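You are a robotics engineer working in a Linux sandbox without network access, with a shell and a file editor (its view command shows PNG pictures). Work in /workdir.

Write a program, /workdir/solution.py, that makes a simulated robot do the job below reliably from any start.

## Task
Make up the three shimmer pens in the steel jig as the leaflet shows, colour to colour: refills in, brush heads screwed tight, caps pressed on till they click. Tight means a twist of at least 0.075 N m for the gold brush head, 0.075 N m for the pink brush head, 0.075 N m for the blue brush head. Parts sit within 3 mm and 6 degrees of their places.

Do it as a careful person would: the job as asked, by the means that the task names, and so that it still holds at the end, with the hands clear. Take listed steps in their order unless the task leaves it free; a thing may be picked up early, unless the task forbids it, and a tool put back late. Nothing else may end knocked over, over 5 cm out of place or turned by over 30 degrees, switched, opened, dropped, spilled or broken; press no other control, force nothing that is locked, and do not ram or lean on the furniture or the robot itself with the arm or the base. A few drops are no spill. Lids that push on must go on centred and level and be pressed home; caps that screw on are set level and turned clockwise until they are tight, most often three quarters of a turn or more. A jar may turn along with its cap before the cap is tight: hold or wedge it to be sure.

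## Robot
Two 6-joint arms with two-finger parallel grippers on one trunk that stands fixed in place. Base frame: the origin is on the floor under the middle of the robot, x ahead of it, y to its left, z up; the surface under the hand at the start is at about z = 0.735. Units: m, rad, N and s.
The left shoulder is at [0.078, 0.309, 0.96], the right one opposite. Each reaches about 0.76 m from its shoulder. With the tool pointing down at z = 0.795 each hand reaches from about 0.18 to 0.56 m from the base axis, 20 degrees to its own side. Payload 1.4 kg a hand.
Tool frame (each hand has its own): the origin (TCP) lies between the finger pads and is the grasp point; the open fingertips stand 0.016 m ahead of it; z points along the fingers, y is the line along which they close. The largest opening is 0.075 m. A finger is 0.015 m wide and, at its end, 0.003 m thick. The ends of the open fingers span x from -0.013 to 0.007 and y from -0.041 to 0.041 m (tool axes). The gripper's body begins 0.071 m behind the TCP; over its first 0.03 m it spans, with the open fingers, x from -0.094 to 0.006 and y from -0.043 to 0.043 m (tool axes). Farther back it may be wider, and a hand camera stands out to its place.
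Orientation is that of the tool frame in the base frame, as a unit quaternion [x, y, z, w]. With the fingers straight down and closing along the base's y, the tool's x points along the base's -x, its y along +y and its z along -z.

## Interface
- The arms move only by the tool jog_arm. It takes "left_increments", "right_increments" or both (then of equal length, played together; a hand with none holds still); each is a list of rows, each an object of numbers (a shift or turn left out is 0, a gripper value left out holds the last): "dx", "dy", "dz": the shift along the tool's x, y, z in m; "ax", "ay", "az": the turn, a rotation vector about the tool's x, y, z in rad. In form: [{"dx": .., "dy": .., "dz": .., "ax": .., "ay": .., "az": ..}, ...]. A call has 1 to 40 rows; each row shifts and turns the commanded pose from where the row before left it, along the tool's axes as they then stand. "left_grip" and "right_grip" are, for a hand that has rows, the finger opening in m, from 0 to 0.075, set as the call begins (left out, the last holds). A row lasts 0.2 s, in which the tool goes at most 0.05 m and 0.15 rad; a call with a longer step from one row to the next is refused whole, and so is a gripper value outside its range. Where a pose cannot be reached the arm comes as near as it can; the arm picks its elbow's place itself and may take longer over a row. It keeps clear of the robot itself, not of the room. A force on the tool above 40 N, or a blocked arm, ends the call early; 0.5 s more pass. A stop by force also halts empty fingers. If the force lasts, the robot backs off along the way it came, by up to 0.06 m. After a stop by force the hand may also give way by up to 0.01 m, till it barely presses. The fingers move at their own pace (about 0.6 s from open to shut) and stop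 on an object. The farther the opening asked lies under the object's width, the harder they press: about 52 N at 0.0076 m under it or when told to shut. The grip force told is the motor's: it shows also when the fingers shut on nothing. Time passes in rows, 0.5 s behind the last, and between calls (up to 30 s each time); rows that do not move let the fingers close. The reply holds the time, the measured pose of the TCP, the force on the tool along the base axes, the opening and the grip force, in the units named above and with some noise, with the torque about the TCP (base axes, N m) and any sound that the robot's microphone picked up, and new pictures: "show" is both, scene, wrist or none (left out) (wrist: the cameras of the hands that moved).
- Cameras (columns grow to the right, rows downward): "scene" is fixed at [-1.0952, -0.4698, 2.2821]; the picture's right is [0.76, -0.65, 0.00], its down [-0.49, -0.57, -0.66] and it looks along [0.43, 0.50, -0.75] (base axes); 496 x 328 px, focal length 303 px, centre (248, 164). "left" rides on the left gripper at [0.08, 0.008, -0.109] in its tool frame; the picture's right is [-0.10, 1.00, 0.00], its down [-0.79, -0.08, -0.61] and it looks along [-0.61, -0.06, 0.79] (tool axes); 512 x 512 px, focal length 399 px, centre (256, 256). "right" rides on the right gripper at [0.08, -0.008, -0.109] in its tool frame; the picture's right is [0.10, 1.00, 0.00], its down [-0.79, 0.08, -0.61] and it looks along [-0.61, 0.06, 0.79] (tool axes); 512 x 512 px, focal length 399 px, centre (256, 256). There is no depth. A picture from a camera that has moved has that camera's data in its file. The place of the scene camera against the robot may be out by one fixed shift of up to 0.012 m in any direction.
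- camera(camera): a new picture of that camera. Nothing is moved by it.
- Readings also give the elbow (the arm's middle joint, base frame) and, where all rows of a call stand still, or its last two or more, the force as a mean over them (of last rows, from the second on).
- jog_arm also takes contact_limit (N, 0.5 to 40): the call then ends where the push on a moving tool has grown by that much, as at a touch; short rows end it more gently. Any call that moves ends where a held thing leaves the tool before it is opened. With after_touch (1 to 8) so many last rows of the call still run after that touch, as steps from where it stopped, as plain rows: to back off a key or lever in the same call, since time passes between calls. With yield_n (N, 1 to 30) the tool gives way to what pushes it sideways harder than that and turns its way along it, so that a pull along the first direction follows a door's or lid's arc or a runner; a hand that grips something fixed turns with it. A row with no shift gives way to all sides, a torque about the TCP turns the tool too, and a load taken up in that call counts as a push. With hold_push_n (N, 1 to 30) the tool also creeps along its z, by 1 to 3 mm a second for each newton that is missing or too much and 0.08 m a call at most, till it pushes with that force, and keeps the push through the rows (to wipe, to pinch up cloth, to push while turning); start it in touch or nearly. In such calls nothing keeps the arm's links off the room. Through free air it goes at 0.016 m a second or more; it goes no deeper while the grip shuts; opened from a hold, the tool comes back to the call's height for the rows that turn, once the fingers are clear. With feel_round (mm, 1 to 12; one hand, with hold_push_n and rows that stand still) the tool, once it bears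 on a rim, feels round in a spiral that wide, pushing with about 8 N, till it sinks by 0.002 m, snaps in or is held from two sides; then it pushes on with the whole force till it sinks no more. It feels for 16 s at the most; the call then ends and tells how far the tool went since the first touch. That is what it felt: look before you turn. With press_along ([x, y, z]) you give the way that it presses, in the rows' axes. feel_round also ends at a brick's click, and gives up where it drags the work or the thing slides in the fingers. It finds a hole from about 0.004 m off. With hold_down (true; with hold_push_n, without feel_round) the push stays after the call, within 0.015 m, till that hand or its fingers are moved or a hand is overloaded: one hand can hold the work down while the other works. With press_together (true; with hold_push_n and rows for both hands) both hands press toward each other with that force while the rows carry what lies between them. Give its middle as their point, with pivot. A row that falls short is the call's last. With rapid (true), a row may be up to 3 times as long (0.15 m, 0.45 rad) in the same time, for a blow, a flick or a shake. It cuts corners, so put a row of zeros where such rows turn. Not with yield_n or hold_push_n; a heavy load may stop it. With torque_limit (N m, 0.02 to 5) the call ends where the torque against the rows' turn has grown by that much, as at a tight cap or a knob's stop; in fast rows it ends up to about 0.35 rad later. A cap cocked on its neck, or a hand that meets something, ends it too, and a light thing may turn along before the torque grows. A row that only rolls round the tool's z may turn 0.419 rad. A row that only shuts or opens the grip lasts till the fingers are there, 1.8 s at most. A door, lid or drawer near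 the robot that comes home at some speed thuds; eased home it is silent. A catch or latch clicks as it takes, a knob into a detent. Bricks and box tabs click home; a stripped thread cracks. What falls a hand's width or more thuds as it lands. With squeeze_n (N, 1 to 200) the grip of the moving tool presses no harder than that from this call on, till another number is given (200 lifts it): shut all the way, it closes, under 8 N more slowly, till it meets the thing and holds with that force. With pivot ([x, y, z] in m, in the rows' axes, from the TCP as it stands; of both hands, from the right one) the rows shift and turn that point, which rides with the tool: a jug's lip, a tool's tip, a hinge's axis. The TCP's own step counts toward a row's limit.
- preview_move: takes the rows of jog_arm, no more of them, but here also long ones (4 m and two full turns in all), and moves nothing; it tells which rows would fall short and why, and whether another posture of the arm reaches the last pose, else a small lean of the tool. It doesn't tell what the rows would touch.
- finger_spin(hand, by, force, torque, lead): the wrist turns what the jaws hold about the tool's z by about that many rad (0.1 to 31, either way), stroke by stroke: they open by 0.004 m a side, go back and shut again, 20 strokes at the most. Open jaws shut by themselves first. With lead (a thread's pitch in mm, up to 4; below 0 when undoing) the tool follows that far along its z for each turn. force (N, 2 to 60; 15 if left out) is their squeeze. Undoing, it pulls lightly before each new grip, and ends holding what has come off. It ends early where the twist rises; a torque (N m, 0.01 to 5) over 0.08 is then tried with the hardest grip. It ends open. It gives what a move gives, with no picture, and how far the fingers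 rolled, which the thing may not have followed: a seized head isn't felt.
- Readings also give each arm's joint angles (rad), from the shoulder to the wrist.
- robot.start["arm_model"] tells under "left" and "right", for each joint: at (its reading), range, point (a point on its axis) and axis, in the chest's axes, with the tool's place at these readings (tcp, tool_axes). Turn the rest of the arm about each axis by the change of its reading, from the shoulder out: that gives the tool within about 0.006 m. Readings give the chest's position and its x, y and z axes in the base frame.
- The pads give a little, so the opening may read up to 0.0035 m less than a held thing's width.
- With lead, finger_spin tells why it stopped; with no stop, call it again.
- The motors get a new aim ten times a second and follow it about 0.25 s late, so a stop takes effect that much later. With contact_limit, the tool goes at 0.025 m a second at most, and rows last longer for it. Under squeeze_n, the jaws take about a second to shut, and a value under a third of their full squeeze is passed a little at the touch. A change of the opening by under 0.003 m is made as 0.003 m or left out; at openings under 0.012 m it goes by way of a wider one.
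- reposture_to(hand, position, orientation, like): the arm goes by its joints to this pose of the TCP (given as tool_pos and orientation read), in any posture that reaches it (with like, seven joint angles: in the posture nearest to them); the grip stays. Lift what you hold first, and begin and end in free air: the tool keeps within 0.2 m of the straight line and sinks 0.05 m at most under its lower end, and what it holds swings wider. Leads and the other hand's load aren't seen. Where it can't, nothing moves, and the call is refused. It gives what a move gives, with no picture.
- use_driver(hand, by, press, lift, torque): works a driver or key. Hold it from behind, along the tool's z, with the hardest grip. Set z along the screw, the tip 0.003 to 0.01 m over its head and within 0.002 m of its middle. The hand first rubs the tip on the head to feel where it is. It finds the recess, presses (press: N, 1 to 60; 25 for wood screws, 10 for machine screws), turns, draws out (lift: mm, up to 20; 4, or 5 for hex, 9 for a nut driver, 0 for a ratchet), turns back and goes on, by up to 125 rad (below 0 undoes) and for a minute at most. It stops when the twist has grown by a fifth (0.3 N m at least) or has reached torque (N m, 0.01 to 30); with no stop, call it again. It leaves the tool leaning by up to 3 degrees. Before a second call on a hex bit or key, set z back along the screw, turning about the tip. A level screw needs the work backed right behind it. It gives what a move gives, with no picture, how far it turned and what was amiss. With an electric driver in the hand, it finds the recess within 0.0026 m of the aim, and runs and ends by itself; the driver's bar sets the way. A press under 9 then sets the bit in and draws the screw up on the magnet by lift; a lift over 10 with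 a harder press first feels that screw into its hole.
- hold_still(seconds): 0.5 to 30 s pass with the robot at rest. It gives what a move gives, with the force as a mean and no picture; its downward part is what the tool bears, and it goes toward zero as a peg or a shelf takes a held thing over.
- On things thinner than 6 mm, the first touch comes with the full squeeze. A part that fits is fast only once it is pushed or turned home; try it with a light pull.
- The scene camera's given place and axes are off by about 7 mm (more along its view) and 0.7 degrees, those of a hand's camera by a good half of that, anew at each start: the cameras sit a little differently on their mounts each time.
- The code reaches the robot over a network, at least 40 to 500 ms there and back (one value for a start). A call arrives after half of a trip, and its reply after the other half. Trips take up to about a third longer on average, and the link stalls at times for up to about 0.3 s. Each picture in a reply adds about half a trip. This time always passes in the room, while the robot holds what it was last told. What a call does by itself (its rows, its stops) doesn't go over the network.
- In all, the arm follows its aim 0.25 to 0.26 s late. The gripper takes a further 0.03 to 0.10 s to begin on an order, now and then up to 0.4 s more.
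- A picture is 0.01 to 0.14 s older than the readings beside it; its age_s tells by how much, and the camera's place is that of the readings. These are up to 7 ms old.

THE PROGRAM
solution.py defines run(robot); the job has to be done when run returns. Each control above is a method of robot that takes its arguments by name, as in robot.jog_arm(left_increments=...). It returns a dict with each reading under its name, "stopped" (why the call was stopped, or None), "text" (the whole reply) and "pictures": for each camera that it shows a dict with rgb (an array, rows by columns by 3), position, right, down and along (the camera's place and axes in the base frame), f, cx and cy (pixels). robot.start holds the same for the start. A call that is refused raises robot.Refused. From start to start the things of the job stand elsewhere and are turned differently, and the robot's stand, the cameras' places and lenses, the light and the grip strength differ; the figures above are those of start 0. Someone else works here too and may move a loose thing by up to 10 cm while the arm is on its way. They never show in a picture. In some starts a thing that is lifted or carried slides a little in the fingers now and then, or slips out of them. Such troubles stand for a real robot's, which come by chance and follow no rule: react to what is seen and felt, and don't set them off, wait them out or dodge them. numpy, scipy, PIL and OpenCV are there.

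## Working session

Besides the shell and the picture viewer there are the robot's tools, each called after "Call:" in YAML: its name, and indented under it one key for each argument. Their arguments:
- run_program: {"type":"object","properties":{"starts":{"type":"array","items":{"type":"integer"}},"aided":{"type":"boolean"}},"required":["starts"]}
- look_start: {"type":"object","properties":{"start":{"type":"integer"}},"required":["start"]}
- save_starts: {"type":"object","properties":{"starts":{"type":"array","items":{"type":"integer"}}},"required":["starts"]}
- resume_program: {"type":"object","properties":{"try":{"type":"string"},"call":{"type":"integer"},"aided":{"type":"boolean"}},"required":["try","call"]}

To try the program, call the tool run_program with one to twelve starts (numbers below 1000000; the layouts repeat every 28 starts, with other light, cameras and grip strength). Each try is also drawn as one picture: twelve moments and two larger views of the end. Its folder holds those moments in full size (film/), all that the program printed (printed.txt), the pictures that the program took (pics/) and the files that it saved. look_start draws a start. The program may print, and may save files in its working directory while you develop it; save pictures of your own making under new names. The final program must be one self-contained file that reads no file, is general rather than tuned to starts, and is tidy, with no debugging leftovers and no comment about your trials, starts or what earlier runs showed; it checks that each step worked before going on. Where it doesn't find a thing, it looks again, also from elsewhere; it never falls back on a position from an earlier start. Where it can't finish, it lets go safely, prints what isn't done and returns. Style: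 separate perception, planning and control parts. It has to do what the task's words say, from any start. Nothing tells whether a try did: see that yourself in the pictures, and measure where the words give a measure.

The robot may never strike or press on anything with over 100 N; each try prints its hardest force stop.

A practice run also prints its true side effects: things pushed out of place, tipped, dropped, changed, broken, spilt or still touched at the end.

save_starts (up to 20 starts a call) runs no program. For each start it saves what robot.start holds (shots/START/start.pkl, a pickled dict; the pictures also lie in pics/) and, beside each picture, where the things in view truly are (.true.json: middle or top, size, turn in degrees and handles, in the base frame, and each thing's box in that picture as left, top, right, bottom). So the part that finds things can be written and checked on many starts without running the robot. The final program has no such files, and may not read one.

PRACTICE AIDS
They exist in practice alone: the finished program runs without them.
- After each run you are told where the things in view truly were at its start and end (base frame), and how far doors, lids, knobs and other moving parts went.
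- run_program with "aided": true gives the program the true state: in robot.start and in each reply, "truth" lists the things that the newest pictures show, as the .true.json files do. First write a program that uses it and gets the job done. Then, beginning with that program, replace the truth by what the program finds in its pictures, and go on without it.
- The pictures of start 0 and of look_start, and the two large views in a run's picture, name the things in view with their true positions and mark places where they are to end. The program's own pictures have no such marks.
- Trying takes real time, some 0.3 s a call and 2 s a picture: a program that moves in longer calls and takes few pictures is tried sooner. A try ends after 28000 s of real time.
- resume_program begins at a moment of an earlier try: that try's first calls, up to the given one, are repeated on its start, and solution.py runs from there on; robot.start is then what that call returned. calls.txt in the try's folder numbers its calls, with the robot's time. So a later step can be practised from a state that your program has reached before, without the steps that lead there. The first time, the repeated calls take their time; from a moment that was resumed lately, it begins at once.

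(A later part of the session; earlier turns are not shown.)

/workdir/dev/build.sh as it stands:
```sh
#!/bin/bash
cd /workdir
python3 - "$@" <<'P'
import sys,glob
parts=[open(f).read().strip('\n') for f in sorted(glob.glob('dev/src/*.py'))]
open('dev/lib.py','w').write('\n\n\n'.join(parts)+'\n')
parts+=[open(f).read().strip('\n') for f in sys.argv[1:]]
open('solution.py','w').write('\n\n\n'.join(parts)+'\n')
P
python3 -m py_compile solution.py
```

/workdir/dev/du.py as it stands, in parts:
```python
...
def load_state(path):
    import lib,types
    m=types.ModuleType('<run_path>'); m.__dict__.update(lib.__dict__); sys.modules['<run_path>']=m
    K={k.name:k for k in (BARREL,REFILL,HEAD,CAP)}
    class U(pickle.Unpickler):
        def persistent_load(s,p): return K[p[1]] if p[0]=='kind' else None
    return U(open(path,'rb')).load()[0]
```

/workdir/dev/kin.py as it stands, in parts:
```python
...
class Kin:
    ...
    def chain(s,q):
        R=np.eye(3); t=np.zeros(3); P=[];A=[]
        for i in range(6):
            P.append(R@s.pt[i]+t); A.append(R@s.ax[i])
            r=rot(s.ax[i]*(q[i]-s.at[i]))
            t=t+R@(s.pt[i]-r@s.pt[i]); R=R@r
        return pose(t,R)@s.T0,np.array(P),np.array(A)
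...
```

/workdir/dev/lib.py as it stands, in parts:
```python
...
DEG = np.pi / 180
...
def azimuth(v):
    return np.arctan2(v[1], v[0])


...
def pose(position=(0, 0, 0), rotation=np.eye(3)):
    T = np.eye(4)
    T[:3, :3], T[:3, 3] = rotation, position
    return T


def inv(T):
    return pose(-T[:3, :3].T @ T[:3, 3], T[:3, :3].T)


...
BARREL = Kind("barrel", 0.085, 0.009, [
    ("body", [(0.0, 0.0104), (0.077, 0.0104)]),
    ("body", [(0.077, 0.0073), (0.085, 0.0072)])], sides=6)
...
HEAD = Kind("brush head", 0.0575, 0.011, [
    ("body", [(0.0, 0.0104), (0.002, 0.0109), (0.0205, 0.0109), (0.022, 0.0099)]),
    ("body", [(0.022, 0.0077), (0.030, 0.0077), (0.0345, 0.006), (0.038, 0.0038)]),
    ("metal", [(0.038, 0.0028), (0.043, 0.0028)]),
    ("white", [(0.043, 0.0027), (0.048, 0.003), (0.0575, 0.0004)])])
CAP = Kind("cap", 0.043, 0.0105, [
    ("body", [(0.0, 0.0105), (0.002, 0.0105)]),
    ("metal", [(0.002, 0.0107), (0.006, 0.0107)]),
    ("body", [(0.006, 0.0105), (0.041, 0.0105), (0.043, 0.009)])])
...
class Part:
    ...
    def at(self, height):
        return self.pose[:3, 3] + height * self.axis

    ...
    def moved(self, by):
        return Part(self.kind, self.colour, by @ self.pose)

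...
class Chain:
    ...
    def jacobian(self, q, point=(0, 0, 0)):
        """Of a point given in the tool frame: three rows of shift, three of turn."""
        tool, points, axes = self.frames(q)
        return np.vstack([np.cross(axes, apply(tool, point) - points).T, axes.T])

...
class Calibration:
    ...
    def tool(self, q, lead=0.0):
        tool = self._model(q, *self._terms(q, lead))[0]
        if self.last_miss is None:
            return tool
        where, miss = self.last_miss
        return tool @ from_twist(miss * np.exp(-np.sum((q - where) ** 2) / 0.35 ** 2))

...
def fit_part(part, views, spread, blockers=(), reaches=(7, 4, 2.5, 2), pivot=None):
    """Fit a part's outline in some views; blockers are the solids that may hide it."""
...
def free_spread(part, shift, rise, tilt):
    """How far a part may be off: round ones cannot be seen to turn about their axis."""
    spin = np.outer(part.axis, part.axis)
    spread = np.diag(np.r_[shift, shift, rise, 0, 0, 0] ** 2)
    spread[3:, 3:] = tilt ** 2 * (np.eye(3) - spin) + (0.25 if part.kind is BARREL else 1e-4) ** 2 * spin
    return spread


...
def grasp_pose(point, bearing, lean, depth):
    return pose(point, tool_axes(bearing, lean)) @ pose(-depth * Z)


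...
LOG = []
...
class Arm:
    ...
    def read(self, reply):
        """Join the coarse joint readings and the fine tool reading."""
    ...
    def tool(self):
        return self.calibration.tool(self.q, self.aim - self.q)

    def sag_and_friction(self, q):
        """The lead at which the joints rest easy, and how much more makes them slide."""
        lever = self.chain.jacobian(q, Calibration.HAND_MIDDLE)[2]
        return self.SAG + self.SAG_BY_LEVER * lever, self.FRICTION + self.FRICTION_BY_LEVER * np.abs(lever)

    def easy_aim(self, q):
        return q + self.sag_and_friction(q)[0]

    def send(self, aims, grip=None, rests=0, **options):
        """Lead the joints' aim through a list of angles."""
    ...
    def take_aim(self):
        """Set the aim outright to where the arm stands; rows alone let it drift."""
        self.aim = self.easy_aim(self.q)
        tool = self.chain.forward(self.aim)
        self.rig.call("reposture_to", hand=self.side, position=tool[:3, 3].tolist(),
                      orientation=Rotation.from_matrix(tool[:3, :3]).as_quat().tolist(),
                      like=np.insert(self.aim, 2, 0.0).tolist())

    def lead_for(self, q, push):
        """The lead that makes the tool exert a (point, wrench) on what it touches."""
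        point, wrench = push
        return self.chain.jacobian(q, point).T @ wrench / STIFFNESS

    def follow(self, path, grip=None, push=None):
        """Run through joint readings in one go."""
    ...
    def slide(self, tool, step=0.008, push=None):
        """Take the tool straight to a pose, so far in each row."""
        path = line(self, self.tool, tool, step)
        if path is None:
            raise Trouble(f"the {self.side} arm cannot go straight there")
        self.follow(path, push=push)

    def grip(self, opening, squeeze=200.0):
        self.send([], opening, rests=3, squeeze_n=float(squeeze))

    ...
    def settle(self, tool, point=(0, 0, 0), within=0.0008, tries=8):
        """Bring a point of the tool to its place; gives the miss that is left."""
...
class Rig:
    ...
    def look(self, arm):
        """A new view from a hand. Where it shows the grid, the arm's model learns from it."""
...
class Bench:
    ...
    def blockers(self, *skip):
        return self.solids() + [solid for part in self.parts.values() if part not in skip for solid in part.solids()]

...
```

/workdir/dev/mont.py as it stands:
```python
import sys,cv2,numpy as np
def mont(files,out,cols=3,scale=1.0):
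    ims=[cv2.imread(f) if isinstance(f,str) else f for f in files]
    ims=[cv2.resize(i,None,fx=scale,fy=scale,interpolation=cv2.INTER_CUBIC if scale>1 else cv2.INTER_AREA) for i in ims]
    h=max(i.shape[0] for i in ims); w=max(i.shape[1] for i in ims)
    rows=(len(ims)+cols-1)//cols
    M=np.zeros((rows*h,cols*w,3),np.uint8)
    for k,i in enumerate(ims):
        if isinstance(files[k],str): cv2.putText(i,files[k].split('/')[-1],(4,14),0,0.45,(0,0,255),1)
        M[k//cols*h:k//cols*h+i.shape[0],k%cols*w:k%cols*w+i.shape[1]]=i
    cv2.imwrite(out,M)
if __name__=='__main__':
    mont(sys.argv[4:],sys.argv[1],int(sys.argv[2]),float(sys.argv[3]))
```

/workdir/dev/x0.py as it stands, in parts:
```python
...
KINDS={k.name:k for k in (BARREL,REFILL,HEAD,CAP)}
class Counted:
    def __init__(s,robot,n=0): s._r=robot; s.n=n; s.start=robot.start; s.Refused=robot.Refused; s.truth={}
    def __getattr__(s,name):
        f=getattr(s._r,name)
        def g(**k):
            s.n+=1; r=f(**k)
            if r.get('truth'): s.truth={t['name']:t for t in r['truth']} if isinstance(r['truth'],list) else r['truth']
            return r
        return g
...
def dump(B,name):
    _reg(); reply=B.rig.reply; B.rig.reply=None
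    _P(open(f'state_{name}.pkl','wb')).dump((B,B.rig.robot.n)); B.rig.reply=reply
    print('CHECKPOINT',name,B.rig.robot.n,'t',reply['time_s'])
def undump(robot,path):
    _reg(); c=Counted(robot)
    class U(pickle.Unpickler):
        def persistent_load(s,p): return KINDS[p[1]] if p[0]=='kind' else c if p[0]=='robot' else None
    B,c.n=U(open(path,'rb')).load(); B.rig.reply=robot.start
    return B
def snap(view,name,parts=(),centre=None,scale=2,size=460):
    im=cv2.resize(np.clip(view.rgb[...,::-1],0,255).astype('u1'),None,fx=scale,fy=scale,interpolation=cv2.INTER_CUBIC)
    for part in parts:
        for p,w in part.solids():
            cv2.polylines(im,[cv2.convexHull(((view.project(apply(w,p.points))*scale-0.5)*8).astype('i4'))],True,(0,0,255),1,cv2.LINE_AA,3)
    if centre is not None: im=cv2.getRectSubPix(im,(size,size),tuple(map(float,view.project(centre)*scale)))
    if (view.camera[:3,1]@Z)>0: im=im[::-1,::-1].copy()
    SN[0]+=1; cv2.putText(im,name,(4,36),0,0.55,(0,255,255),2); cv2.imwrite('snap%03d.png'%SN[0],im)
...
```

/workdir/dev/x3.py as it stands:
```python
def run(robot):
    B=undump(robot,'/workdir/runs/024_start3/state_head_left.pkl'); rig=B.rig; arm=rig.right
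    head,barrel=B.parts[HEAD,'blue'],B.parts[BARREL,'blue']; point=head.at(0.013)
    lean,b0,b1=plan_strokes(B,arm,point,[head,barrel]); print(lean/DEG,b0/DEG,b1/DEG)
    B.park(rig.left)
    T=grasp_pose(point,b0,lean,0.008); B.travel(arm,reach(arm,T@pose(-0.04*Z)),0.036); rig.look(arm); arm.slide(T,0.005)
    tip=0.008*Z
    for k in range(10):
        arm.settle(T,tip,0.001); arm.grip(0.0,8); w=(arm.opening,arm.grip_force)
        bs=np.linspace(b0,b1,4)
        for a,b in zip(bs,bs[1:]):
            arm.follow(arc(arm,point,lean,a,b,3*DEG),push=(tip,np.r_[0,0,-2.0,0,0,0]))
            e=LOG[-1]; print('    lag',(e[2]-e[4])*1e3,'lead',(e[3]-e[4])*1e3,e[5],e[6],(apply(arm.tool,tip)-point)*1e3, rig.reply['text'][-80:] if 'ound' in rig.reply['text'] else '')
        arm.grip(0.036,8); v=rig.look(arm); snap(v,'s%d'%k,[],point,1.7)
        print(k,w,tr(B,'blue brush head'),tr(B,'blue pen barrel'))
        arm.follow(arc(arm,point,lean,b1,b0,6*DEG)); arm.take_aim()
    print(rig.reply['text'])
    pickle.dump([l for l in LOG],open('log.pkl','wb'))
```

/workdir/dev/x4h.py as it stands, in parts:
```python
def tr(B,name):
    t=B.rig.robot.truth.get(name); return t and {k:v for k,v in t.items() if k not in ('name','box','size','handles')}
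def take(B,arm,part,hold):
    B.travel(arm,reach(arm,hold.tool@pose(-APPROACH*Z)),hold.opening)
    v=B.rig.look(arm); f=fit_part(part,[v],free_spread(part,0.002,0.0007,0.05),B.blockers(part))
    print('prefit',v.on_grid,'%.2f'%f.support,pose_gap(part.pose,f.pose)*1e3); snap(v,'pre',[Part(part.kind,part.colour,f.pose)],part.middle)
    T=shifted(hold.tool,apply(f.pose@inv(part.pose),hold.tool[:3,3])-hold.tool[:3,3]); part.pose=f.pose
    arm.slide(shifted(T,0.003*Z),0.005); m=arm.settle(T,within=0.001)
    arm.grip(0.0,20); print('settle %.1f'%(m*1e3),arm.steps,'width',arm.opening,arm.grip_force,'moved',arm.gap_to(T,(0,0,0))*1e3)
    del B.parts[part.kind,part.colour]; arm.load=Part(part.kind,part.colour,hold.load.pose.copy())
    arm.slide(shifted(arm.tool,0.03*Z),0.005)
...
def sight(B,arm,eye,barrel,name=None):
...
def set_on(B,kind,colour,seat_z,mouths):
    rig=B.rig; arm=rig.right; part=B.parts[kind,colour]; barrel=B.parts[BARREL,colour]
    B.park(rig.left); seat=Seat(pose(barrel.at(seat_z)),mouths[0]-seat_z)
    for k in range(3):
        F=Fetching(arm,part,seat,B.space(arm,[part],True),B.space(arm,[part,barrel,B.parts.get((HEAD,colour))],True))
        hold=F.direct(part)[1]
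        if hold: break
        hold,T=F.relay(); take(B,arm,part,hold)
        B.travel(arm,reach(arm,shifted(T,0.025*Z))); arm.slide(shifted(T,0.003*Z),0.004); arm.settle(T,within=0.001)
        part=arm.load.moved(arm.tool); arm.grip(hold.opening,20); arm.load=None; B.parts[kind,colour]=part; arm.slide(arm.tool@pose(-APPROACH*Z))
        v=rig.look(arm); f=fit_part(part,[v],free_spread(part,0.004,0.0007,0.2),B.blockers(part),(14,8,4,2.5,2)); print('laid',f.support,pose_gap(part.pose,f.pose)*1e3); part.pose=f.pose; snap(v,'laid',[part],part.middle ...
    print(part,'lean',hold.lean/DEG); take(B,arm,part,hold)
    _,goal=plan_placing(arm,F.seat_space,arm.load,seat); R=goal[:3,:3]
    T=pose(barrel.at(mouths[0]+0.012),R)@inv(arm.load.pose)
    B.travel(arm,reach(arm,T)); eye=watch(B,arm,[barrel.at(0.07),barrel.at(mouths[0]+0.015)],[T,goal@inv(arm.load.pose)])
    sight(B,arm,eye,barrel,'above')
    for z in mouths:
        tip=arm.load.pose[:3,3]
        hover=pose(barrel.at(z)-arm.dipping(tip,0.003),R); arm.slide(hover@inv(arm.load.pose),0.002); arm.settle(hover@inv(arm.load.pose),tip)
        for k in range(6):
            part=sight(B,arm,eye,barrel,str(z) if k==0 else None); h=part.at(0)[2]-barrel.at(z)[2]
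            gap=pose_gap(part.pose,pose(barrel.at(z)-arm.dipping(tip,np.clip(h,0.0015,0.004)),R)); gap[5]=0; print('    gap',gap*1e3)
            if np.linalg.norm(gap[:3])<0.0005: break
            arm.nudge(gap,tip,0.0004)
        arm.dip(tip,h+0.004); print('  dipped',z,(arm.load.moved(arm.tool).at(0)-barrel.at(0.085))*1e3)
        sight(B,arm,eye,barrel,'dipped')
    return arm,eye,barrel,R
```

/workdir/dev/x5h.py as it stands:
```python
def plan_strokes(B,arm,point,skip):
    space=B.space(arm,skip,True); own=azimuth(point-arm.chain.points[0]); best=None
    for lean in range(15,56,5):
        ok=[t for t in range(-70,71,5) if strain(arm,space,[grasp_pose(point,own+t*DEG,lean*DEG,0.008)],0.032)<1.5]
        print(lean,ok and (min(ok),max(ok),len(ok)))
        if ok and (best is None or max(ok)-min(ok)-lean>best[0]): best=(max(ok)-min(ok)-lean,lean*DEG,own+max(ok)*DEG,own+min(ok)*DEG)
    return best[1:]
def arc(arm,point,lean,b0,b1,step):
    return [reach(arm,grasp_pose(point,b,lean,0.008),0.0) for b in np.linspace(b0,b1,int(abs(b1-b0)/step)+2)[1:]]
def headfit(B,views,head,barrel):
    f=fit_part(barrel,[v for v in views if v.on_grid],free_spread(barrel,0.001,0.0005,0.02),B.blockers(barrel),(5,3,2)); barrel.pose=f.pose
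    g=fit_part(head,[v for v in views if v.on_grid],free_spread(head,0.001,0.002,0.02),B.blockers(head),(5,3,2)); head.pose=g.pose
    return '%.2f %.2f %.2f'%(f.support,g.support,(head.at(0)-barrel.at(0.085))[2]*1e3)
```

Call:
resume_program:
  try: "024_start3"
  call: 477
  aided: true

```text
start 3: the program crashed; ended at 569 s after 3 calls; force stops 0; side effects: none; picture: runs/025_start3/film.png
truly, at the start (base frame, m): gold pen barrel middle [0.47, 0.25, 0.783], turned -90.0 degrees; pink shimmer refill middle [0.57, 0.305, 0.783], turned -90.0 degrees; blue pen barrel middle [0.47, 0.305, 0.783], turned -90.0 degrees; gold pen cap middle [0.517, -0.144, 0.752], turned -41.0 degrees; blue brush head middle [0.371, -0.249, 0.746], turned -121.0 degrees; blue t-shirt middle [0.391, -0.706, 0.765], its own corners (two of the hem, then the upper outer ends) [[0.359, -0.718, 0.744], [0.385, -0.725, 0.736], [0.449, -0.793, 0.736], [0.364, -0.607, 0.737]], the middle of its top edge [0.435, -0.69, 0.737], 21% lying open
truly, at the end (base frame, m): gold pen barrel middle [0.505, 0.09, 0.791], turned -90.0 degrees; gold shimmer refill middle [0.506, 0.09, 0.803], turned -110.0 degrees; pink pen barrel middle [0.505, 0.03, 0.791], turned -90.0 degrees; pink shimmer refill middle [0.505, 0.03, 0.803], turned -121.0 degrees; blue pen barrel middle [0.505, -0.03, 0.791], turned -90.0 degrees; gold brush head middle [0.554, -0.286, 0.751], turned 108.0 degrees; gold pen cap middle [0.516, -0.146, 0.751], turned -123.0 degrees; pink brush head middle [0.444, -0.093, 0.752], turned 102.0 degrees; pink pen cap middle [0.656, -0.111, 0.752], turned -13.0 degrees; blue brush head middle [0.505, -0.03, 0.86], turned -143.0 degrees; blue pen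 cap middle [0.647, -0.173, 0.752], turned -52.0 degrees; steel pen jig middle [0.505, 0.03, 0.756], turned -90.0 degrees; green project board middle [0.555, 0.03, 0.749], turned -90.0 degrees; shimmer pen leaflet middle [0.834, 0.011, 0.868], turned -90.0 degrees
15 (-70, 65, 28)
20 (-70, 70, 29)
25 (-70, 70, 29)
30 (-70, 70, 29)
35 (-70, 70, 29)
40 (-70, 70, 29)
45 (-70, 70, 29)
50 (-70, 70, 29)
55 (-70, 70, 29)
14.999999999999998 97.02365820354896 -37.976341796451024
Traceback (most recent call last):
  File "solution.py", line 1722, in run
    T=grasp_pose(point,b0,lean,0.008); B.travel(arm,reach(arm,T@pose(-0.04*Z)),0.036); rig.look(arm); arm.slide(T,0.005)
                                       ~~~~~~~~^^^^^^^^^^^^^^^^^^^^^^^^^^^^^^^^^^^^^^
  File "solution.py", line 1543, in travel
    stops = route(arm, arm.q, q, self.space(arm, skip), max(arm.opening, opening or 0), arm.load)
  File "solution.py", line 1091, in route
    high = np.r_[(start[0] + goal[0]) / 2, 0.1, 1.5, 1.0, arm.chain.rest[4], 0.0]
                             ~~~~^^^
TypeError: 'NoneType' object is not subscriptable
```

```bash
cd /workdir && python3 - <<'E'
s=open('dev/x3.py').read()
s=s.replace("lean,b0,b1=plan_strokes(B,arm,point,[head,barrel]); print(lean/DEG,b0/DEG,b1/DEG)","own=azimuth(point-arm.chain.points[0]); lean,b0,b1=30*DEG,own+55*DEG,own-55*DEG")
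open('dev/x3.py','w').write(s)
E
dev/build.sh dev/x0.py dev/x4h.py dev/x5h.py dev/x3.py
```

```text
(no output)
```

Call:
resume_program:
  try: "024_start3"
  call: 477
  aided: true

```text
start 3: the program ran to its end; ended at 846 s after 156 calls; force stops 0; side effects: none; picture: runs/026_start3/film.png
truly, at the start (base frame, m): gold pen barrel middle [0.47, 0.25, 0.783], turned -90.0 degrees; pink shimmer refill middle [0.57, 0.305, 0.783], turned -90.0 degrees; blue pen barrel middle [0.47, 0.305, 0.783], turned -90.0 degrees; gold pen cap middle [0.517, -0.144, 0.752], turned -41.0 degrees; blue brush head middle [0.371, -0.249, 0.746], turned -121.0 degrees; blue t-shirt middle [0.391, -0.706, 0.765], its own corners (two of the hem, then the upper outer ends) [[0.359, -0.718, 0.744], [0.385, -0.725, 0.736], [0.449, -0.793, 0.736], [0.364, -0.607, 0.737]], the middle of its top edge [0.435, -0.69, 0.737], 21% lying open
truly, at the end (base frame, m): gold pen barrel middle [0.506, 0.09, 0.791], turned -90.0 degrees; gold shimmer refill middle [0.506, 0.09, 0.803], turned -110.0 degrees; pink pen barrel middle [0.505, 0.03, 0.791], turned -90.0 degrees; pink shimmer refill middle [0.505, 0.03, 0.803], turned -121.0 degrees; blue pen barrel middle [0.505, -0.03, 0.791], turned -95.0 degrees; gold brush head middle [0.554, -0.286, 0.751], turned 108.0 degrees; gold pen cap middle [0.516, -0.147, 0.751], turned -123.0 degrees; pink brush head middle [0.444, -0.093, 0.752], turned 102.0 degrees; pink pen cap middle [0.656, -0.111, 0.752], turned -13.0 degrees; blue brush head middle [0.505, -0.03, 0.856], turned -148.0 degrees; blue pen cap middle [0.647, -0.173, 0.752], turned -52.0 degrees; steel pen jig middle [0.505, 0.03, 0.756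], turned -90.0 degrees; green project board middle [0.555, 0.03, 0.749], turned -90.0 degrees; shimmer pen leaflet middle [0.834, 0.011, 0.868], turned -90.0 degrees
9 29.66 -3.31 23.87 22.02 29.06] [-6.7, -6.0, 1.5] [0.04, -0.04, 0.2] [-0.58 -0.28 -1.07] 
    lag [ 0.6  -2.17 -7.54  8.04 10.92 20.56] lead [  2.61  33.61 -14.85  29.82  19.17  31.14] [-9.7, -7.5, 1.7] [0.05, -0.01, 0.2] [-0.49 -1.05 -2.28] 
7 (0.0207, 6.4) {'centre': [0.505, -0.03, 0.856], 'yaw': -148.0, 'tilt': 0, 'foot_top_z': [0.827, 0.884]} {'centre': [0.505, -0.03, 0.791], 'yaw': -95.0, 'tilt': 0, 'foot_top_z': [0.749, 0.834]}
    lag [ 0.12  4.97 -9.14  1.46  7.58 15.65] lead [  3.12 -15.6   13.16   2.19  22.08  26.19] [9.7, 4.2, 1.9] [0.0, 0.06, 0.13] [-1.24 -1.01 -0.31] 
    lag [  0.92   2.82 -14.05  13.2   12.2   15.73] lead [  3.92  38.16 -20.79  41.96  22.71  26.23] [-8.5, -6.7, 1.9] [0.11, -0.09, 0.14] [-0.82 -0.39 -1.2 ] 
    lag [ 1.35 -9.57  6.07 -3.05 11.94 18.8 ] lead [ 3.35 26.21 -1.24 18.71 20.22 29.38] [-9.3, -8.5, 2.0] [0.12, 0.02, 0.17] [ 0.2  -1.59 -2.85] 
8 (0.0211, 6.9) {'centre': [0.505, -0.03, 0.856], 'yaw': -149.0, 'tilt': 0, 'foot_top_z': [0.827, 0.884]} {'centre': [0.505, -0.03, 0.791], 'yaw': -96.0, 'tilt': 0, 'foot_top_z': [0.749, 0.834]}
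    lag [ 0.17  4.72 -9.51  2.4   7.46 14.77] lead [  3.17 -15.85  12.79   3.12  21.96  25.31] [9.4, 4.2, 0.3] [-0.01, 0.05, 0.16] [-1.29 -0.61 -0.49] 
    lag [ 0.06 -1.46 -7.22  6.55 10.48 14.27] lead [  3.06  33.88 -13.97  35.31  20.99  24.76] [-8.4, -5.6, 1.8] [0.06, -0.05, 0.15] [-0.88  0.06 -1.57] 
    lag [  0.36  -0.72 -11.54  10.75  13.68  21.41] lead [  2.31  35.08 -18.86  32.5   21.95  31.99] [-9.1, -7.6, 1.0] [0.09, -0.05, 0.19] [-1.48 -0.54 -2.61] 
9 (0.0212, 6.2) {'centre': [0.505, -0.03, 0.856], 'yaw': -148.0, 'tilt': 0, 'foot_top_z': [0.827, 0.884]} {'centre': [0.505, -0.03, 0.791], 'yaw': -95.0, 'tilt': 0, 'foot_top_z': [0.749, 0.834]}
time_s: 845.8
left_tool_pos: [0.3705, 0.2695, 1.0086]
left_orientation: [0.054, 0.991, -0.002, 0.122]
left_ft_force: [-0.1, -0.6, -0.1]
left_ft_torque: [-0.01, -0.01, 0.0]
left_gripper_width: 0.0751
left_gripper_force: 0.0
left_joint angles: [0.103, 0.099, 0.0, 1.593, 1.204, 1.578, -0.007]
left_elbow: [0.106, 0.295, 1.2231]
right_tool_pos: [0.503, -0.0322, 0.8539]
right_orientation: [-0.652, 0.704, 0.203, 0.196]
right_ft_force: [-4.0, -0.9, -1.5]
right_ft_torque: [-0.03, -0.04, 0.0]
right_gripper_width: 0.036
right_gripper_force: 0.0
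right_joint angles: [0.45, 0.881, 0.0, 1.086, 0.892, 1.066, -0.97]
right_elbow: [0.2618, -0.2029, 1.128]
chest position: [0.0001, 0.0003, 0.96]
chest axes: [[1.0, 0.0, 0.0], [0.0, 1.0, 0.0], [0.0, 0.0, 1.0]]
```

```bash
cd /workdir && head -32 runs/026_start3/printed.txt | cut -c1-220; python3 dev/mont.py /tmp/m.png 5 0.7 runs/026_start3/snap0*.png
```

```text
    lag [ 2.27  5.1  -3.98 -0.66 12.52  8.86] lead [  5.27 -15.47  18.32   0.06  27.01  19.4 ] [7.4, 4.8, 0.7] [-0.03, 0.06, 0.09] [-0.3  -0.45  1.43] 
    lag [ -1.05   4.63 -10.12   8.44   5.08   8.8 ] lead [  1.95  39.97 -16.87  37.18  15.58  19.3 ] [-8.9, -6.6, 2.3] [0.05, -0.03, 0.1] [-0.33 -0.26  0.93] 
    lag [ 1.54  5.04 -9.63  7.43  8.19  9.29] lead [  3.54  40.8  -16.96  29.03  16.43  19.9 ] [-9.2, -7.4, 2.2] [0.07, 0.0, 0.1] [ 0.57 -1.17  0.88] 
0 (0.0209, 7.7) {'centre': [0.505, -0.03, 0.859], 'yaw': 108.0, 'tilt': 0, 'foot_top_z': [0.83, 0.888]} {'centre': [0.505, -0.03, 0.791], 'yaw': -95.0, 'tilt': 0, 'foot_top_z': [0.749, 0.834]}
    lag [  0.01   4.97 -12.28  13.69   7.41   8.56] lead [  3.01 -15.6   10.02  14.41  21.9   19.11] [9.6, 4.7, 0.7] [-0.01, 0.07, 0.08] [-0.07  0.72 -0.33] 
    lag [ 3.4  -3.2   0.02  2.54 13.53  9.4 ] lead [ 6.4  32.15 -6.72 31.29 24.04 19.9 ] [-8.8, -5.6, 2.3] [0.02, -0.07, 0.1] [ 1.09 -0.71 -0.43] 
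    lag [ 3.29 -1.03 -5.76  5.43 13.88  5.68] lead [  5.23  34.75 -13.08  27.14  22.14  16.27] [-8.7, -7.2, 1.4] [0.07, 0.0, 0.06] [ 0.26 -1.5  -1.74] 
1 (0.0211, 6.7) {'centre': [0.505, -0.03, 0.858], 'yaw': -2.0, 'tilt': 0, 'foot_top_z': [0.83, 0.887]} {'centre': [0.505, -0.03, 0.791], 'yaw': -95.0, 'tilt': 0, 'foot_top_z': [0.749, 0.834]}
    lag [ 1.15  3.61 -9.82  3.14  5.47  8.35] lead [  4.15 -16.96  12.48   3.86  19.97  18.89] [8.4, 3.9, 0.8] [-0.02, 0.03, 0.07] [-1.64 -0.61 -1.14] 
    lag [  0.45  -5.82   5.08 -12.28   7.14   3.73] lead [ 3.45 29.53 -1.66 16.47 17.65 14.22] [-6.1, -5.7, 1.4] [0.07, -0.1, 0.1] [-1.21 -0.98 -1.36] 
    lag [ 0.53 -6.08  2.75 -7.43 11.8   9.79] lead [ 2.53 29.71 -4.56 14.31 20.06 20.38] [-9.8, -7.2, 1.3] [0.09, -0.03, 0.09] [-1.71 -0.7  -2.14] 
2 (0.0212, 7.2) {'centre': [0.505, -0.03, 0.858], 'yaw': -109.0, 'tilt': 0, 'foot_top_z': [0.829, 0.886]} {'centre': [0.505, -0.03, 0.791], 'yaw': -96.0, 'tilt': 0, 'foot_top_z': [0.749, 0.834]}
    lag [ 0.97  0.18 -0.99  1.17  8.29  6.14] lead [  3.97 -20.39  21.31   1.89  22.78  16.69] [9.7, 4.1, 0.9] [-0.04, 0.06, 0.08] [-0.16  0.62 -0.2 ] 
    lag [  1.23   3.63 -14.06  13.33  10.22  12.12] lead [  4.23  38.98 -20.8   42.09  20.73  22.61] [-7.1, -5.4, 1.5] [0.05, -0.05, 0.08] [ 0.11 -1.34 -0.78] 
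    lag [ 1.06 -7.84  6.17 -5.27  8.1  12.24] lead [ 3.04 27.94 -1.14 16.49 16.37 22.81] [-9.4, -7.3, 2.3] [0.09, 0.01, 0.08] [-0.   -1.03 -1.84] 
3 (0.0207, 6.2) {'centre': [0.505, -0.03, 0.857], 'yaw': 142.0, 'tilt': 0, 'foot_top_z': [0.829, 0.886]} {'centre': [0.505, -0.03, 0.791], 'yaw': -96.0, 'tilt': 0, 'foot_top_z': [0.749, 0.834]}
    lag [ 1.32  1.31 -2.7   1.23 10.01  8.99] lead [  4.32 -19.26  19.61   1.96  24.51  19.53] [10.1, 4.5, 0.8] [-0.02, 0.03, 0.12] [-0.01 -0.57 -0.38] 
    lag [  0.44   2.56 -11.6   10.68   8.65   9.99] lead [  3.44  37.9  -18.34  39.44  19.15  20.48] [-8.6, -5.8, 1.9] [0.06, -0.01, 0.06] [-0.62  0.29 -0.59] 
    lag [ -1.14   2.58 -14.45  11.32   4.97   9.25] lead [  0.84  38.37 -21.76  33.09  13.22  19.83] [-9.2, -8.0, 0.2] [0.08, 0.02, 0.11] [-1.45 -0.13 -1.5 ] 
4 (0.0211, 7.7) {'centre': [0.505, -0.03, 0.857], 'yaw': 32.0, 'tilt': 0, 'foot_top_z': [0.828, 0.885]} {'centre': [0.505, -0.03, 0.791], 'yaw': -96.0, 'tilt': 0, 'foot_top_z': [0.749, 0.834]}
    lag [  0.52   4.4  -14.6   15.93   6.15   5.32] lead [  3.52 -16.17   7.7   16.66  20.64  15.87] [7.1, 3.5, -0.6] [-0.01, 0.04, 0.07] [-0.64  0.89 -1.29] 
    lag [  3.11  -0.85 -10.29  11.88  10.97   5.07] lead [  6.11  34.49 -17.03  40.64  21.47  15.56] [-8.6, -5.1, 0.7] [0.07, -0.09, 0.1] [ 0.02 -0.45 -1.99] 
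    lag [ 5.03 -2.99 -7.59  9.07 10.66 14.24] lead [  7.07  32.79 -14.91  30.81  18.93  24.82] [-8.3, -7.5, -0.1] [0.07, 0.0, 0.06] [ 0.44 -2.48 -2.84] 
5 (0.0211, 6.2) {'centre': [0.505, -0.03, 0.856], 'yaw': -78.0, 'tilt': 0, 'foot_top_z': [0.827, 0.884]} {'centre': [0.505, -0.03, 0.791], 'yaw': -96.0, 'tilt': 0, 'foot_top_z': [0.749, 0.834]}
    lag [  1.83   5.95 -10.74   4.74   8.07   8.54] lead [  4.83 -14.62  11.56   5.46  22.57  19.08] [8.7, 4.4, 1.1] [-0.05, 0.04, 0.09] [-1.28 -0.45  0.04] 
    lag [-0.65 -1.78 -1.22 -2.8   9.99 22.38] lead [ 2.35 33.56 -7.97 25.96 20.5  32.87] [-8.4, -6.1, 0.9] [0.05, -0.07, 0.21] [-0.63 -0.8  -0.72] 
    lag [  1.93   0.38 -12.11  15.43   6.65  21.96] lead [  3.95  36.16 -19.42  37.14  14.91  32.55] [-8.6, -7.8, -0.2] [0.09, 0.03, 0.18] [ 1.04 -2.27 -1.81] 
6 (0.0209, 6.3) {'centre': [0.505, -0.03, 0.856], 'yaw': -142.0, 'tilt': 0, 'foot_top_z': [0.827, 0.884]} {'centre': [0.505, -0.03, 0.791], 'yaw': -95.0, 'tilt': 0, 'foot_top_z': [0.749, 0.834]}
    lag [ 1.86  2.13 -4.79  0.82 12.42 14.4 ] lead [  4.86 -18.44  17.51   1.55  26.92  24.95] [9.1, 3.4, 0.8] [-0.04, 0.07, 0.13] [-0.95  0.33 -0.32] 
    lag [ 0.39 -5.68  3.44 -4.89 11.51 18.57] lead [ 3.39 29.66 -3.31 23.87 22.02 29.06] [-6.7, -6.0, 1.5] [0.04, -0.04, 0.2] [-0.58 -0.28 -1.07] 
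    lag [ 0.6  -2.17 -7.54  8.04 10.92 20.56] lead [  2.61  33.61 -14.85  29.82  19.17  31.14] [-9.7, -7.5, 1.7] [0.05, -0.01, 0.2] [-0.49 -1.05 -2.28] 
7 (0.0207, 6.4) {'centre': [0.505, -0.03, 0.856], 'yaw': -148.0, 'tilt': 0, 'foot_top_z': [0.827, 0.884]} {'centre': [0.505, -0.03, 0.791], 'yaw': -95.0, 'tilt': 0, 'foot_top_z': [0.749, 0.834]}
```

View /tmp/m.png

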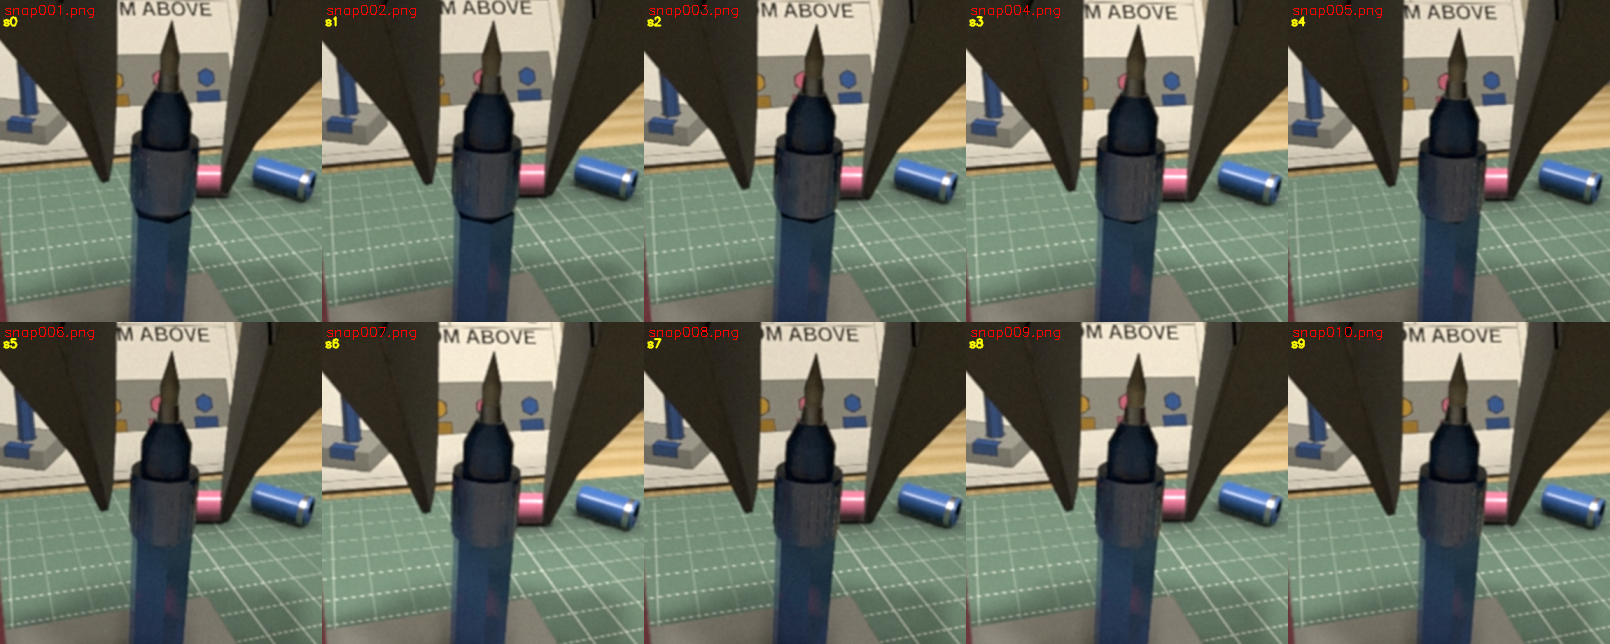

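```bash
cd /workdir
cat > dev/x3.py <<'E'
def run(robot):
    B=undump(robot,'/workdir/runs/024_start3/state_head_left.pkl'); rig=B.rig; arm=rig.right
    for a in rig.arms: a.read(robot.start); a.take_aim()
    head,barrel=B.parts[HEAD,'blue'],B.parts[BARREL,'blue']; point=head.at(0.009)
    own=azimuth(point-arm.chain.points[0]); lean,b0,b1=30*DEG,own+55*DEG,own-5*DEG
    T=grasp_pose(point,b0,lean,0.008); rig.look(arm)
    tip=0.008*Z
    for sq in (3,5,8,10,12,14,17,20,25,30,40,52):
        arm.settle(T,tip,0.001); arm.grip(0.0,sq); w=(arm.opening,arm.grip_force)
        bs=np.linspace(b0,b1,4); L=[]
        for a,b in zip(bs,bs[1:]):
            arm.follow(arc(arm,point,lean,a,b,2*DEG),push=(tip,np.r_[0,0,-1.0,0,0,0]))
            e=LOG[-1]; L.append((round(float(e[3]-e[4])[5] if 0 else float((e[3]-e[4])[5])*1e3,1),e[6][2]))
        w2=arm.grip_force; arm.grip(0.036,20); v=rig.look(arm)
        print(sq,w,w2,L,tr(B,'blue brush head')['yaw'],tr(B,'blue brush head')['foot_top_z'],tr(B,'blue pen barrel')['yaw'],SOUNDS); SOUNDS.clear()
        arm.follow(arc(arm,point,lean,b1,b0,6*DEG)); arm.take_aim()
    pickle.dump([l for l in LOG],open('log.pkl','wb'))
E
python3 - <<'E'
s=open('/workdir/dev/x0.py').read()
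s=s.replace("            if r.get('truth')","            SOUNDS.extend((s.n,k,v) for k,v in r.items() if 'sound' in k.lower() or 'heard' in k.lower()); SOUNDS.extend((s.n,l) for l in r.get('text','').split('\\n') if l and not l.startswith(('left_','right_','chest','time_s')) and name!='camera')\n            if r.get('truth')").replace("class Counted","SOUNDS=[]\nclass Counted")
open('/workdir/dev/x0.py','w').write(s)
E
dev/build.sh dev/x0.py dev/x4h.py dev/x5h.py dev/x3.py; tail -1 runs/026_start3/calls.txt
cat > dev/t27.py <<'E'
from du import *
B=load_state('/workdir/runs/024_start3/state_head_left.pkl'); arm=B.rig.right
L=[l for l in pickle.load(open('/workdir/runs/026_start3/log.pkl','rb')) if l[0]=='lag' and l[1]=='right']
A=[];Tq=[]
for _,_,goal,aim,q,f,t in L:
    A.append(aim-q-arm.sag_and_friction(q)[0]); Tq.append(arm.chain.jacobian(q).T@np.r_[f,t])
A,Tq=np.array(A),np.array(Tq)
for j in range(6):
    c=np.polyfit(A[:,j],Tq[:,j],1); print(j,c,np.std(Tq[:,j]-np.polyval(c,A[:,j])),np.ptp(A[:,j]))
E
cd dev; python3 t27.py
```

```text
633 845.8 s reposture_to
0 [-180.96    0.21] 0.4464884785592551 0.014051275720008638
1 [41.53 -0.79] 0.8193188382447734 0.06136024182800166
2 [-143.76    0.16] 1.1990128769813433 0.05945938588905235
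3 [94.14 -0.77] 1.5420104160126733 0.06448706744007575
4 [11.9  -0.11] 0.11995099569561551 0.04307110743255997
5 [-20.38   0.12] 0.11668400465704727 0.054391138519332694
```

Call:
resume_program:
  try: "026_start3"
  call: 633
  aided: true

```text
start 3: the program ran to its end; ended at 1127 s after 184 calls; force stops 0; side effects: none; picture: runs/027_start3/film.png
truly, at the start (base frame, m): gold pen barrel middle [0.47, 0.25, 0.783], turned -90.0 degrees; pink shimmer refill middle [0.57, 0.305, 0.783], turned -90.0 degrees; blue pen barrel middle [0.47, 0.305, 0.783], turned -90.0 degrees; gold pen cap middle [0.517, -0.144, 0.752], turned -41.0 degrees; blue brush head middle [0.371, -0.249, 0.746], turned -121.0 degrees; blue t-shirt middle [0.391, -0.706, 0.765], its own corners (two of the hem, then the upper outer ends) [[0.359, -0.718, 0.744], [0.385, -0.725, 0.736], [0.449, -0.793, 0.736], [0.364, -0.607, 0.737]], the middle of its top edge [0.435, -0.69, 0.737], 21% lying open
truly, at the end (base frame, m): gold pen barrel middle [0.506, 0.09, 0.791], turned -90.0 degrees; gold shimmer refill middle [0.506, 0.09, 0.803], turned -110.0 degrees; pink pen barrel middle [0.506, 0.03, 0.791], turned -90.0 degrees; pink shimmer refill middle [0.506, 0.03, 0.803], turned -121.0 degrees; blue pen barrel middle [0.505, -0.03, 0.791], turned -95.0 degrees; gold brush head middle [0.554, -0.286, 0.751], turned 108.0 degrees; gold pen cap middle [0.516, -0.146, 0.751], turned -123.0 degrees; pink brush head middle [0.444, -0.093, 0.752], turned 102.0 degrees; pink pen cap middle [0.656, -0.111, 0.752], turned -13.0 degrees; blue brush head middle [0.505, -0.03, 0.856], turned -148.0 degrees; blue pen cap middle [0.647, -0.173, 0.752], turned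 -52.0 degrees; steel pen jig middle [0.505, 0.03, 0.756], turned -90.0 degrees; green project board middle [0.555, 0.03, 0.749], turned -90.0 degrees; shimmer pen leaflet middle [0.834, 0.011, 0.868], turned -90.0 degrees
right joints allow a turn about the tool's z of: [2.269, -1.745]"), (624, "right joints allow a turn about the tool's z of: [2.269, -1.745]"), (625, "right joints allow a turn about the tool's z of: [1.92, -2.094]"), (626, "right joints allow a turn about the tool's z of: [1.92, -2.094]"), (627, "right joints allow a turn about the tool's z of: [1.92, -2.094]")]
40 (0.0203, 33.0) 33.3 [(57.2, 0.52), (50.0, 0.44), (62.9, 0.62)] -145.0 [0.827, 0.884] -93.0 [(629, "right joints allow a turn about the tool's z of: [3.142, -1.047]"), (630, "right joints allow a turn about the tool's z of: [3.142, -1.047]"), (632, "right joints allow a turn about the tool's z of: [3.142, -1.047]"), (633, "right joints allow a turn about the tool's z of: [3.142, -1.047]"), (634, "right joints allow a turn about the tool's z of: [3.142, -1.047]"), (635, "right joints allow a turn about the tool's z of: [2.618, -1.396]"), (636, "right joints allow a turn about the tool's z of: [2.793, -1.396]"), (637, "right joints allow a turn about the tool's z of: [2.269, -1.745]"), (638, "right joints allow a turn about the tool's z of: [2.443, -1.745]"), (639, "right joints allow a turn about the tool's z of: [1.92, -2.094]"), (640, "right joints allow a turn about the tool's z of: [1.92, -2.094]"), (641, "right joints allow a turn about the tool's z of: [1.92, -2.094]")]
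52 (0.0202, 54.6) 54.8 [(71.6, 0.69), (70.3, 0.7), (90.6, 0.93)] -148.0 [0.827, 0.884] -95.0 [(643, "right joints allow a turn about the tool's z of: [3.142, -1.047]"), (644, "right joints allow a turn about the tool's z of: [3.142, -1.047]"), (646, "right joints allow a turn about the tool's z of: [3.142, -1.047]"), (647, "right joints allow a turn about the tool's z of: [3.142, -1.047]"), (648, "right joints allow a turn about the tool's z of: [3.142, -1.047]"), (649, "right joints allow a turn about the tool's z of: [3.142, -1.047]"), (650, "right joints allow a turn about the tool's z of: [3.142, -1.047]"), (651, "right joints allow a turn about the tool's z of: [2.618, -1.396]"), (652, "right joints allow a turn about the tool's z of: [2.793, -1.396]"), (653, "right joints allow a turn about the tool's z of: [2.269, -1.745]"), (654, "right joints allow a turn about the tool's z of: [2.443, -1.745]"), (655, "right joints allow a turn about the tool's z of: [1.92, -2.094]"), (656, "right joints allow a turn about the tool's z of: [2.094, -2.094]"), (657, "right joints allow a turn about the tool's z of: [2.094, -2.094]")]
```

```bash
cd /workdir && python3 - <<'E'
import re
for l in open('runs/027_start3/printed.txt'):
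    print(re.sub(r'\(\d+, "right joints allow[^"]*"\),? ?','',l).strip())
E
sed -i "s/'chest','time_s')/'chest','time_s','right joints allow','left joints allow')/" dev/x0.py
```

```text
3 (0.0212, 7.5) 4.7 [(25.9, 0.13), (14.2, 0.1), (19.8, 0.13)] -149.0 [0.827, 0.884] -96.0 []
5 (0.0214, 5.8) 7.0 [(25.6, 0.15), (17.4, 0.06), (25.5, 0.18)] -148.0 [0.827, 0.884] -95.0 []
8 (0.0212, 5.3) 9.2 [(29.3, 0.21), (17.6, 0.1), (24.4, 0.21)] -148.0 [0.827, 0.884] -95.0 []
10 (0.0209, 14.2) 10.6 [(33.9, 0.29), (22.4, 0.17), (30.6, 0.24)] -147.0 [0.827, 0.884] -95.0 []
12 (0.0209, 15.0) 14.5 [(39.4, 0.29), (23.7, 0.14), (32.1, 0.27)] -146.0 [0.827, 0.884] -93.0 []
14 (0.0211, 9.8) 17.6 [(41.7, 0.41), (22.4, 0.19), (39.2, 0.31)] -143.0 [0.827, 0.884] -90.0 []
17 (0.0207, 13.6) 15.0 [(40.0, 0.32), (28.2, 0.19), (36.3, 0.31)] -149.0 [0.827, 0.884] -96.0 []
20 (0.0209, 16.4) 16.9 [(41.1, 0.34), (32.6, 0.24), (39.7, 0.32)] -147.0 [0.827, 0.884] -94.0 []
25 (0.0207, 21.2) 27.7 [(49.7, 0.55), (46.4, 0.37), (57.8, 0.52)] -143.0 [0.827, 0.884] -90.0 []
30 (0.0205, 26.2) 28.5 [(47.3, 0.5), (42.8, 0.4), (53.9, 0.55)] -143.0 [0.827, 0.884] -90.0 []
40 (0.0203, 33.0) 33.3 [(57.2, 0.52), (50.0, 0.44), (62.9, 0.62)] -145.0 [0.827, 0.884] -93.0 []
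52 (0.0202, 54.6) 54.8 [(71.6, 0.69), (70.3, 0.7), (90.6, 0.93)] -148.0 [0.827, 0.884] -95.0 []
```

```bash
cd /workdir
python3 - <<'E'
s=open('/workdir/dev/x4h.py').read()
s=s.replace("f=fit_part(part,[v],free_spread(part,0.002,0.0007,0.05),B.blockers(part))","f=fit_part(part,[v],[0.002,0.002,0.0001,0.002,0.002,0.05],B.blockers(part))")
s=s.replace("free_spread(part,0.004,0.0007,0.2)","[0.004,0.004,0.0001,0.002,0.002,0.2]")
open('/workdir/dev/x4h.py','w').write(s)
E
cat > dev/x3.py <<'E'
def run(robot):
    B=undump(robot,'/workdir/runs/024_start3/state_head_left.pkl'); rig=B.rig; arm=rig.right; rig.robot.n=817
    for a in rig.arms: a.read(robot.start); a.take_aim()
    head,barrel=B.parts[HEAD,'blue'],B.parts[BARREL,'blue']; head.pose=pose(barrel.at(0.078))
    arm.slide(arm.tool@pose(-0.05*Z)); dump(B,'screwed')
    arm,eye,barrel,R=set_on(B,CAP,'blue',0.1,(0.135,)); print(tr(B,'blue pen cap'))
    for z in (0.118,0.11,0.103):
        arm.slide(pose(barrel.at(z),R)@inv(arm.load.pose),0.002); part=sight(B,arm,eye,barrel,'at %.3f'%z); print(tr(B,'blue pen cap'),SOUNDS)
    dump(B,'cap_on')
    tip=arm.load.pose[:3,3]; q=arm.q.copy()
    for F in (2,4,6,8,11,14,17,20,24):
        arm.send([arm.easy_aim(q)+arm.lead_for(q,(tip+0.02*arm.load.axis,np.r_[0,0,-F,0,0,0]))],rests=2)
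        print(F,(arm.load.moved(arm.tool).at(0)-barrel.at(0.085))*1e3,rig.reply['right_ft_force'],(arm.q-q)*1e3,SOUNDS); rig.look(eye); print('    ',tr(B,'blue pen cap'))
        if SOUNDS: break
    arm.send([arm.easy_aim(arm.q)]); sight(B,arm,eye,barrel,'pressed')
    part=arm.load.moved(arm.tool); arm.grip(0.04); arm.load=None; B.parts[CAP,'blue']=part; arm.slide(arm.tool@pose(-0.035*Z))
    for v in [rig.look(arm),rig.look(eye)]: snap(v,'left',[],barrel.at(0.095),3)
    print(tr(B,'blue pen cap'),tr(B,'blue brush head'),tr(B,'blue pen barrel'),SOUNDS)
E
dev/build.sh dev/x0.py dev/x4h.py dev/x5h.py dev/x3.py; tail -1 runs/027_start3/calls.txt
```

```text
817 1127.0 s reposture_to
```

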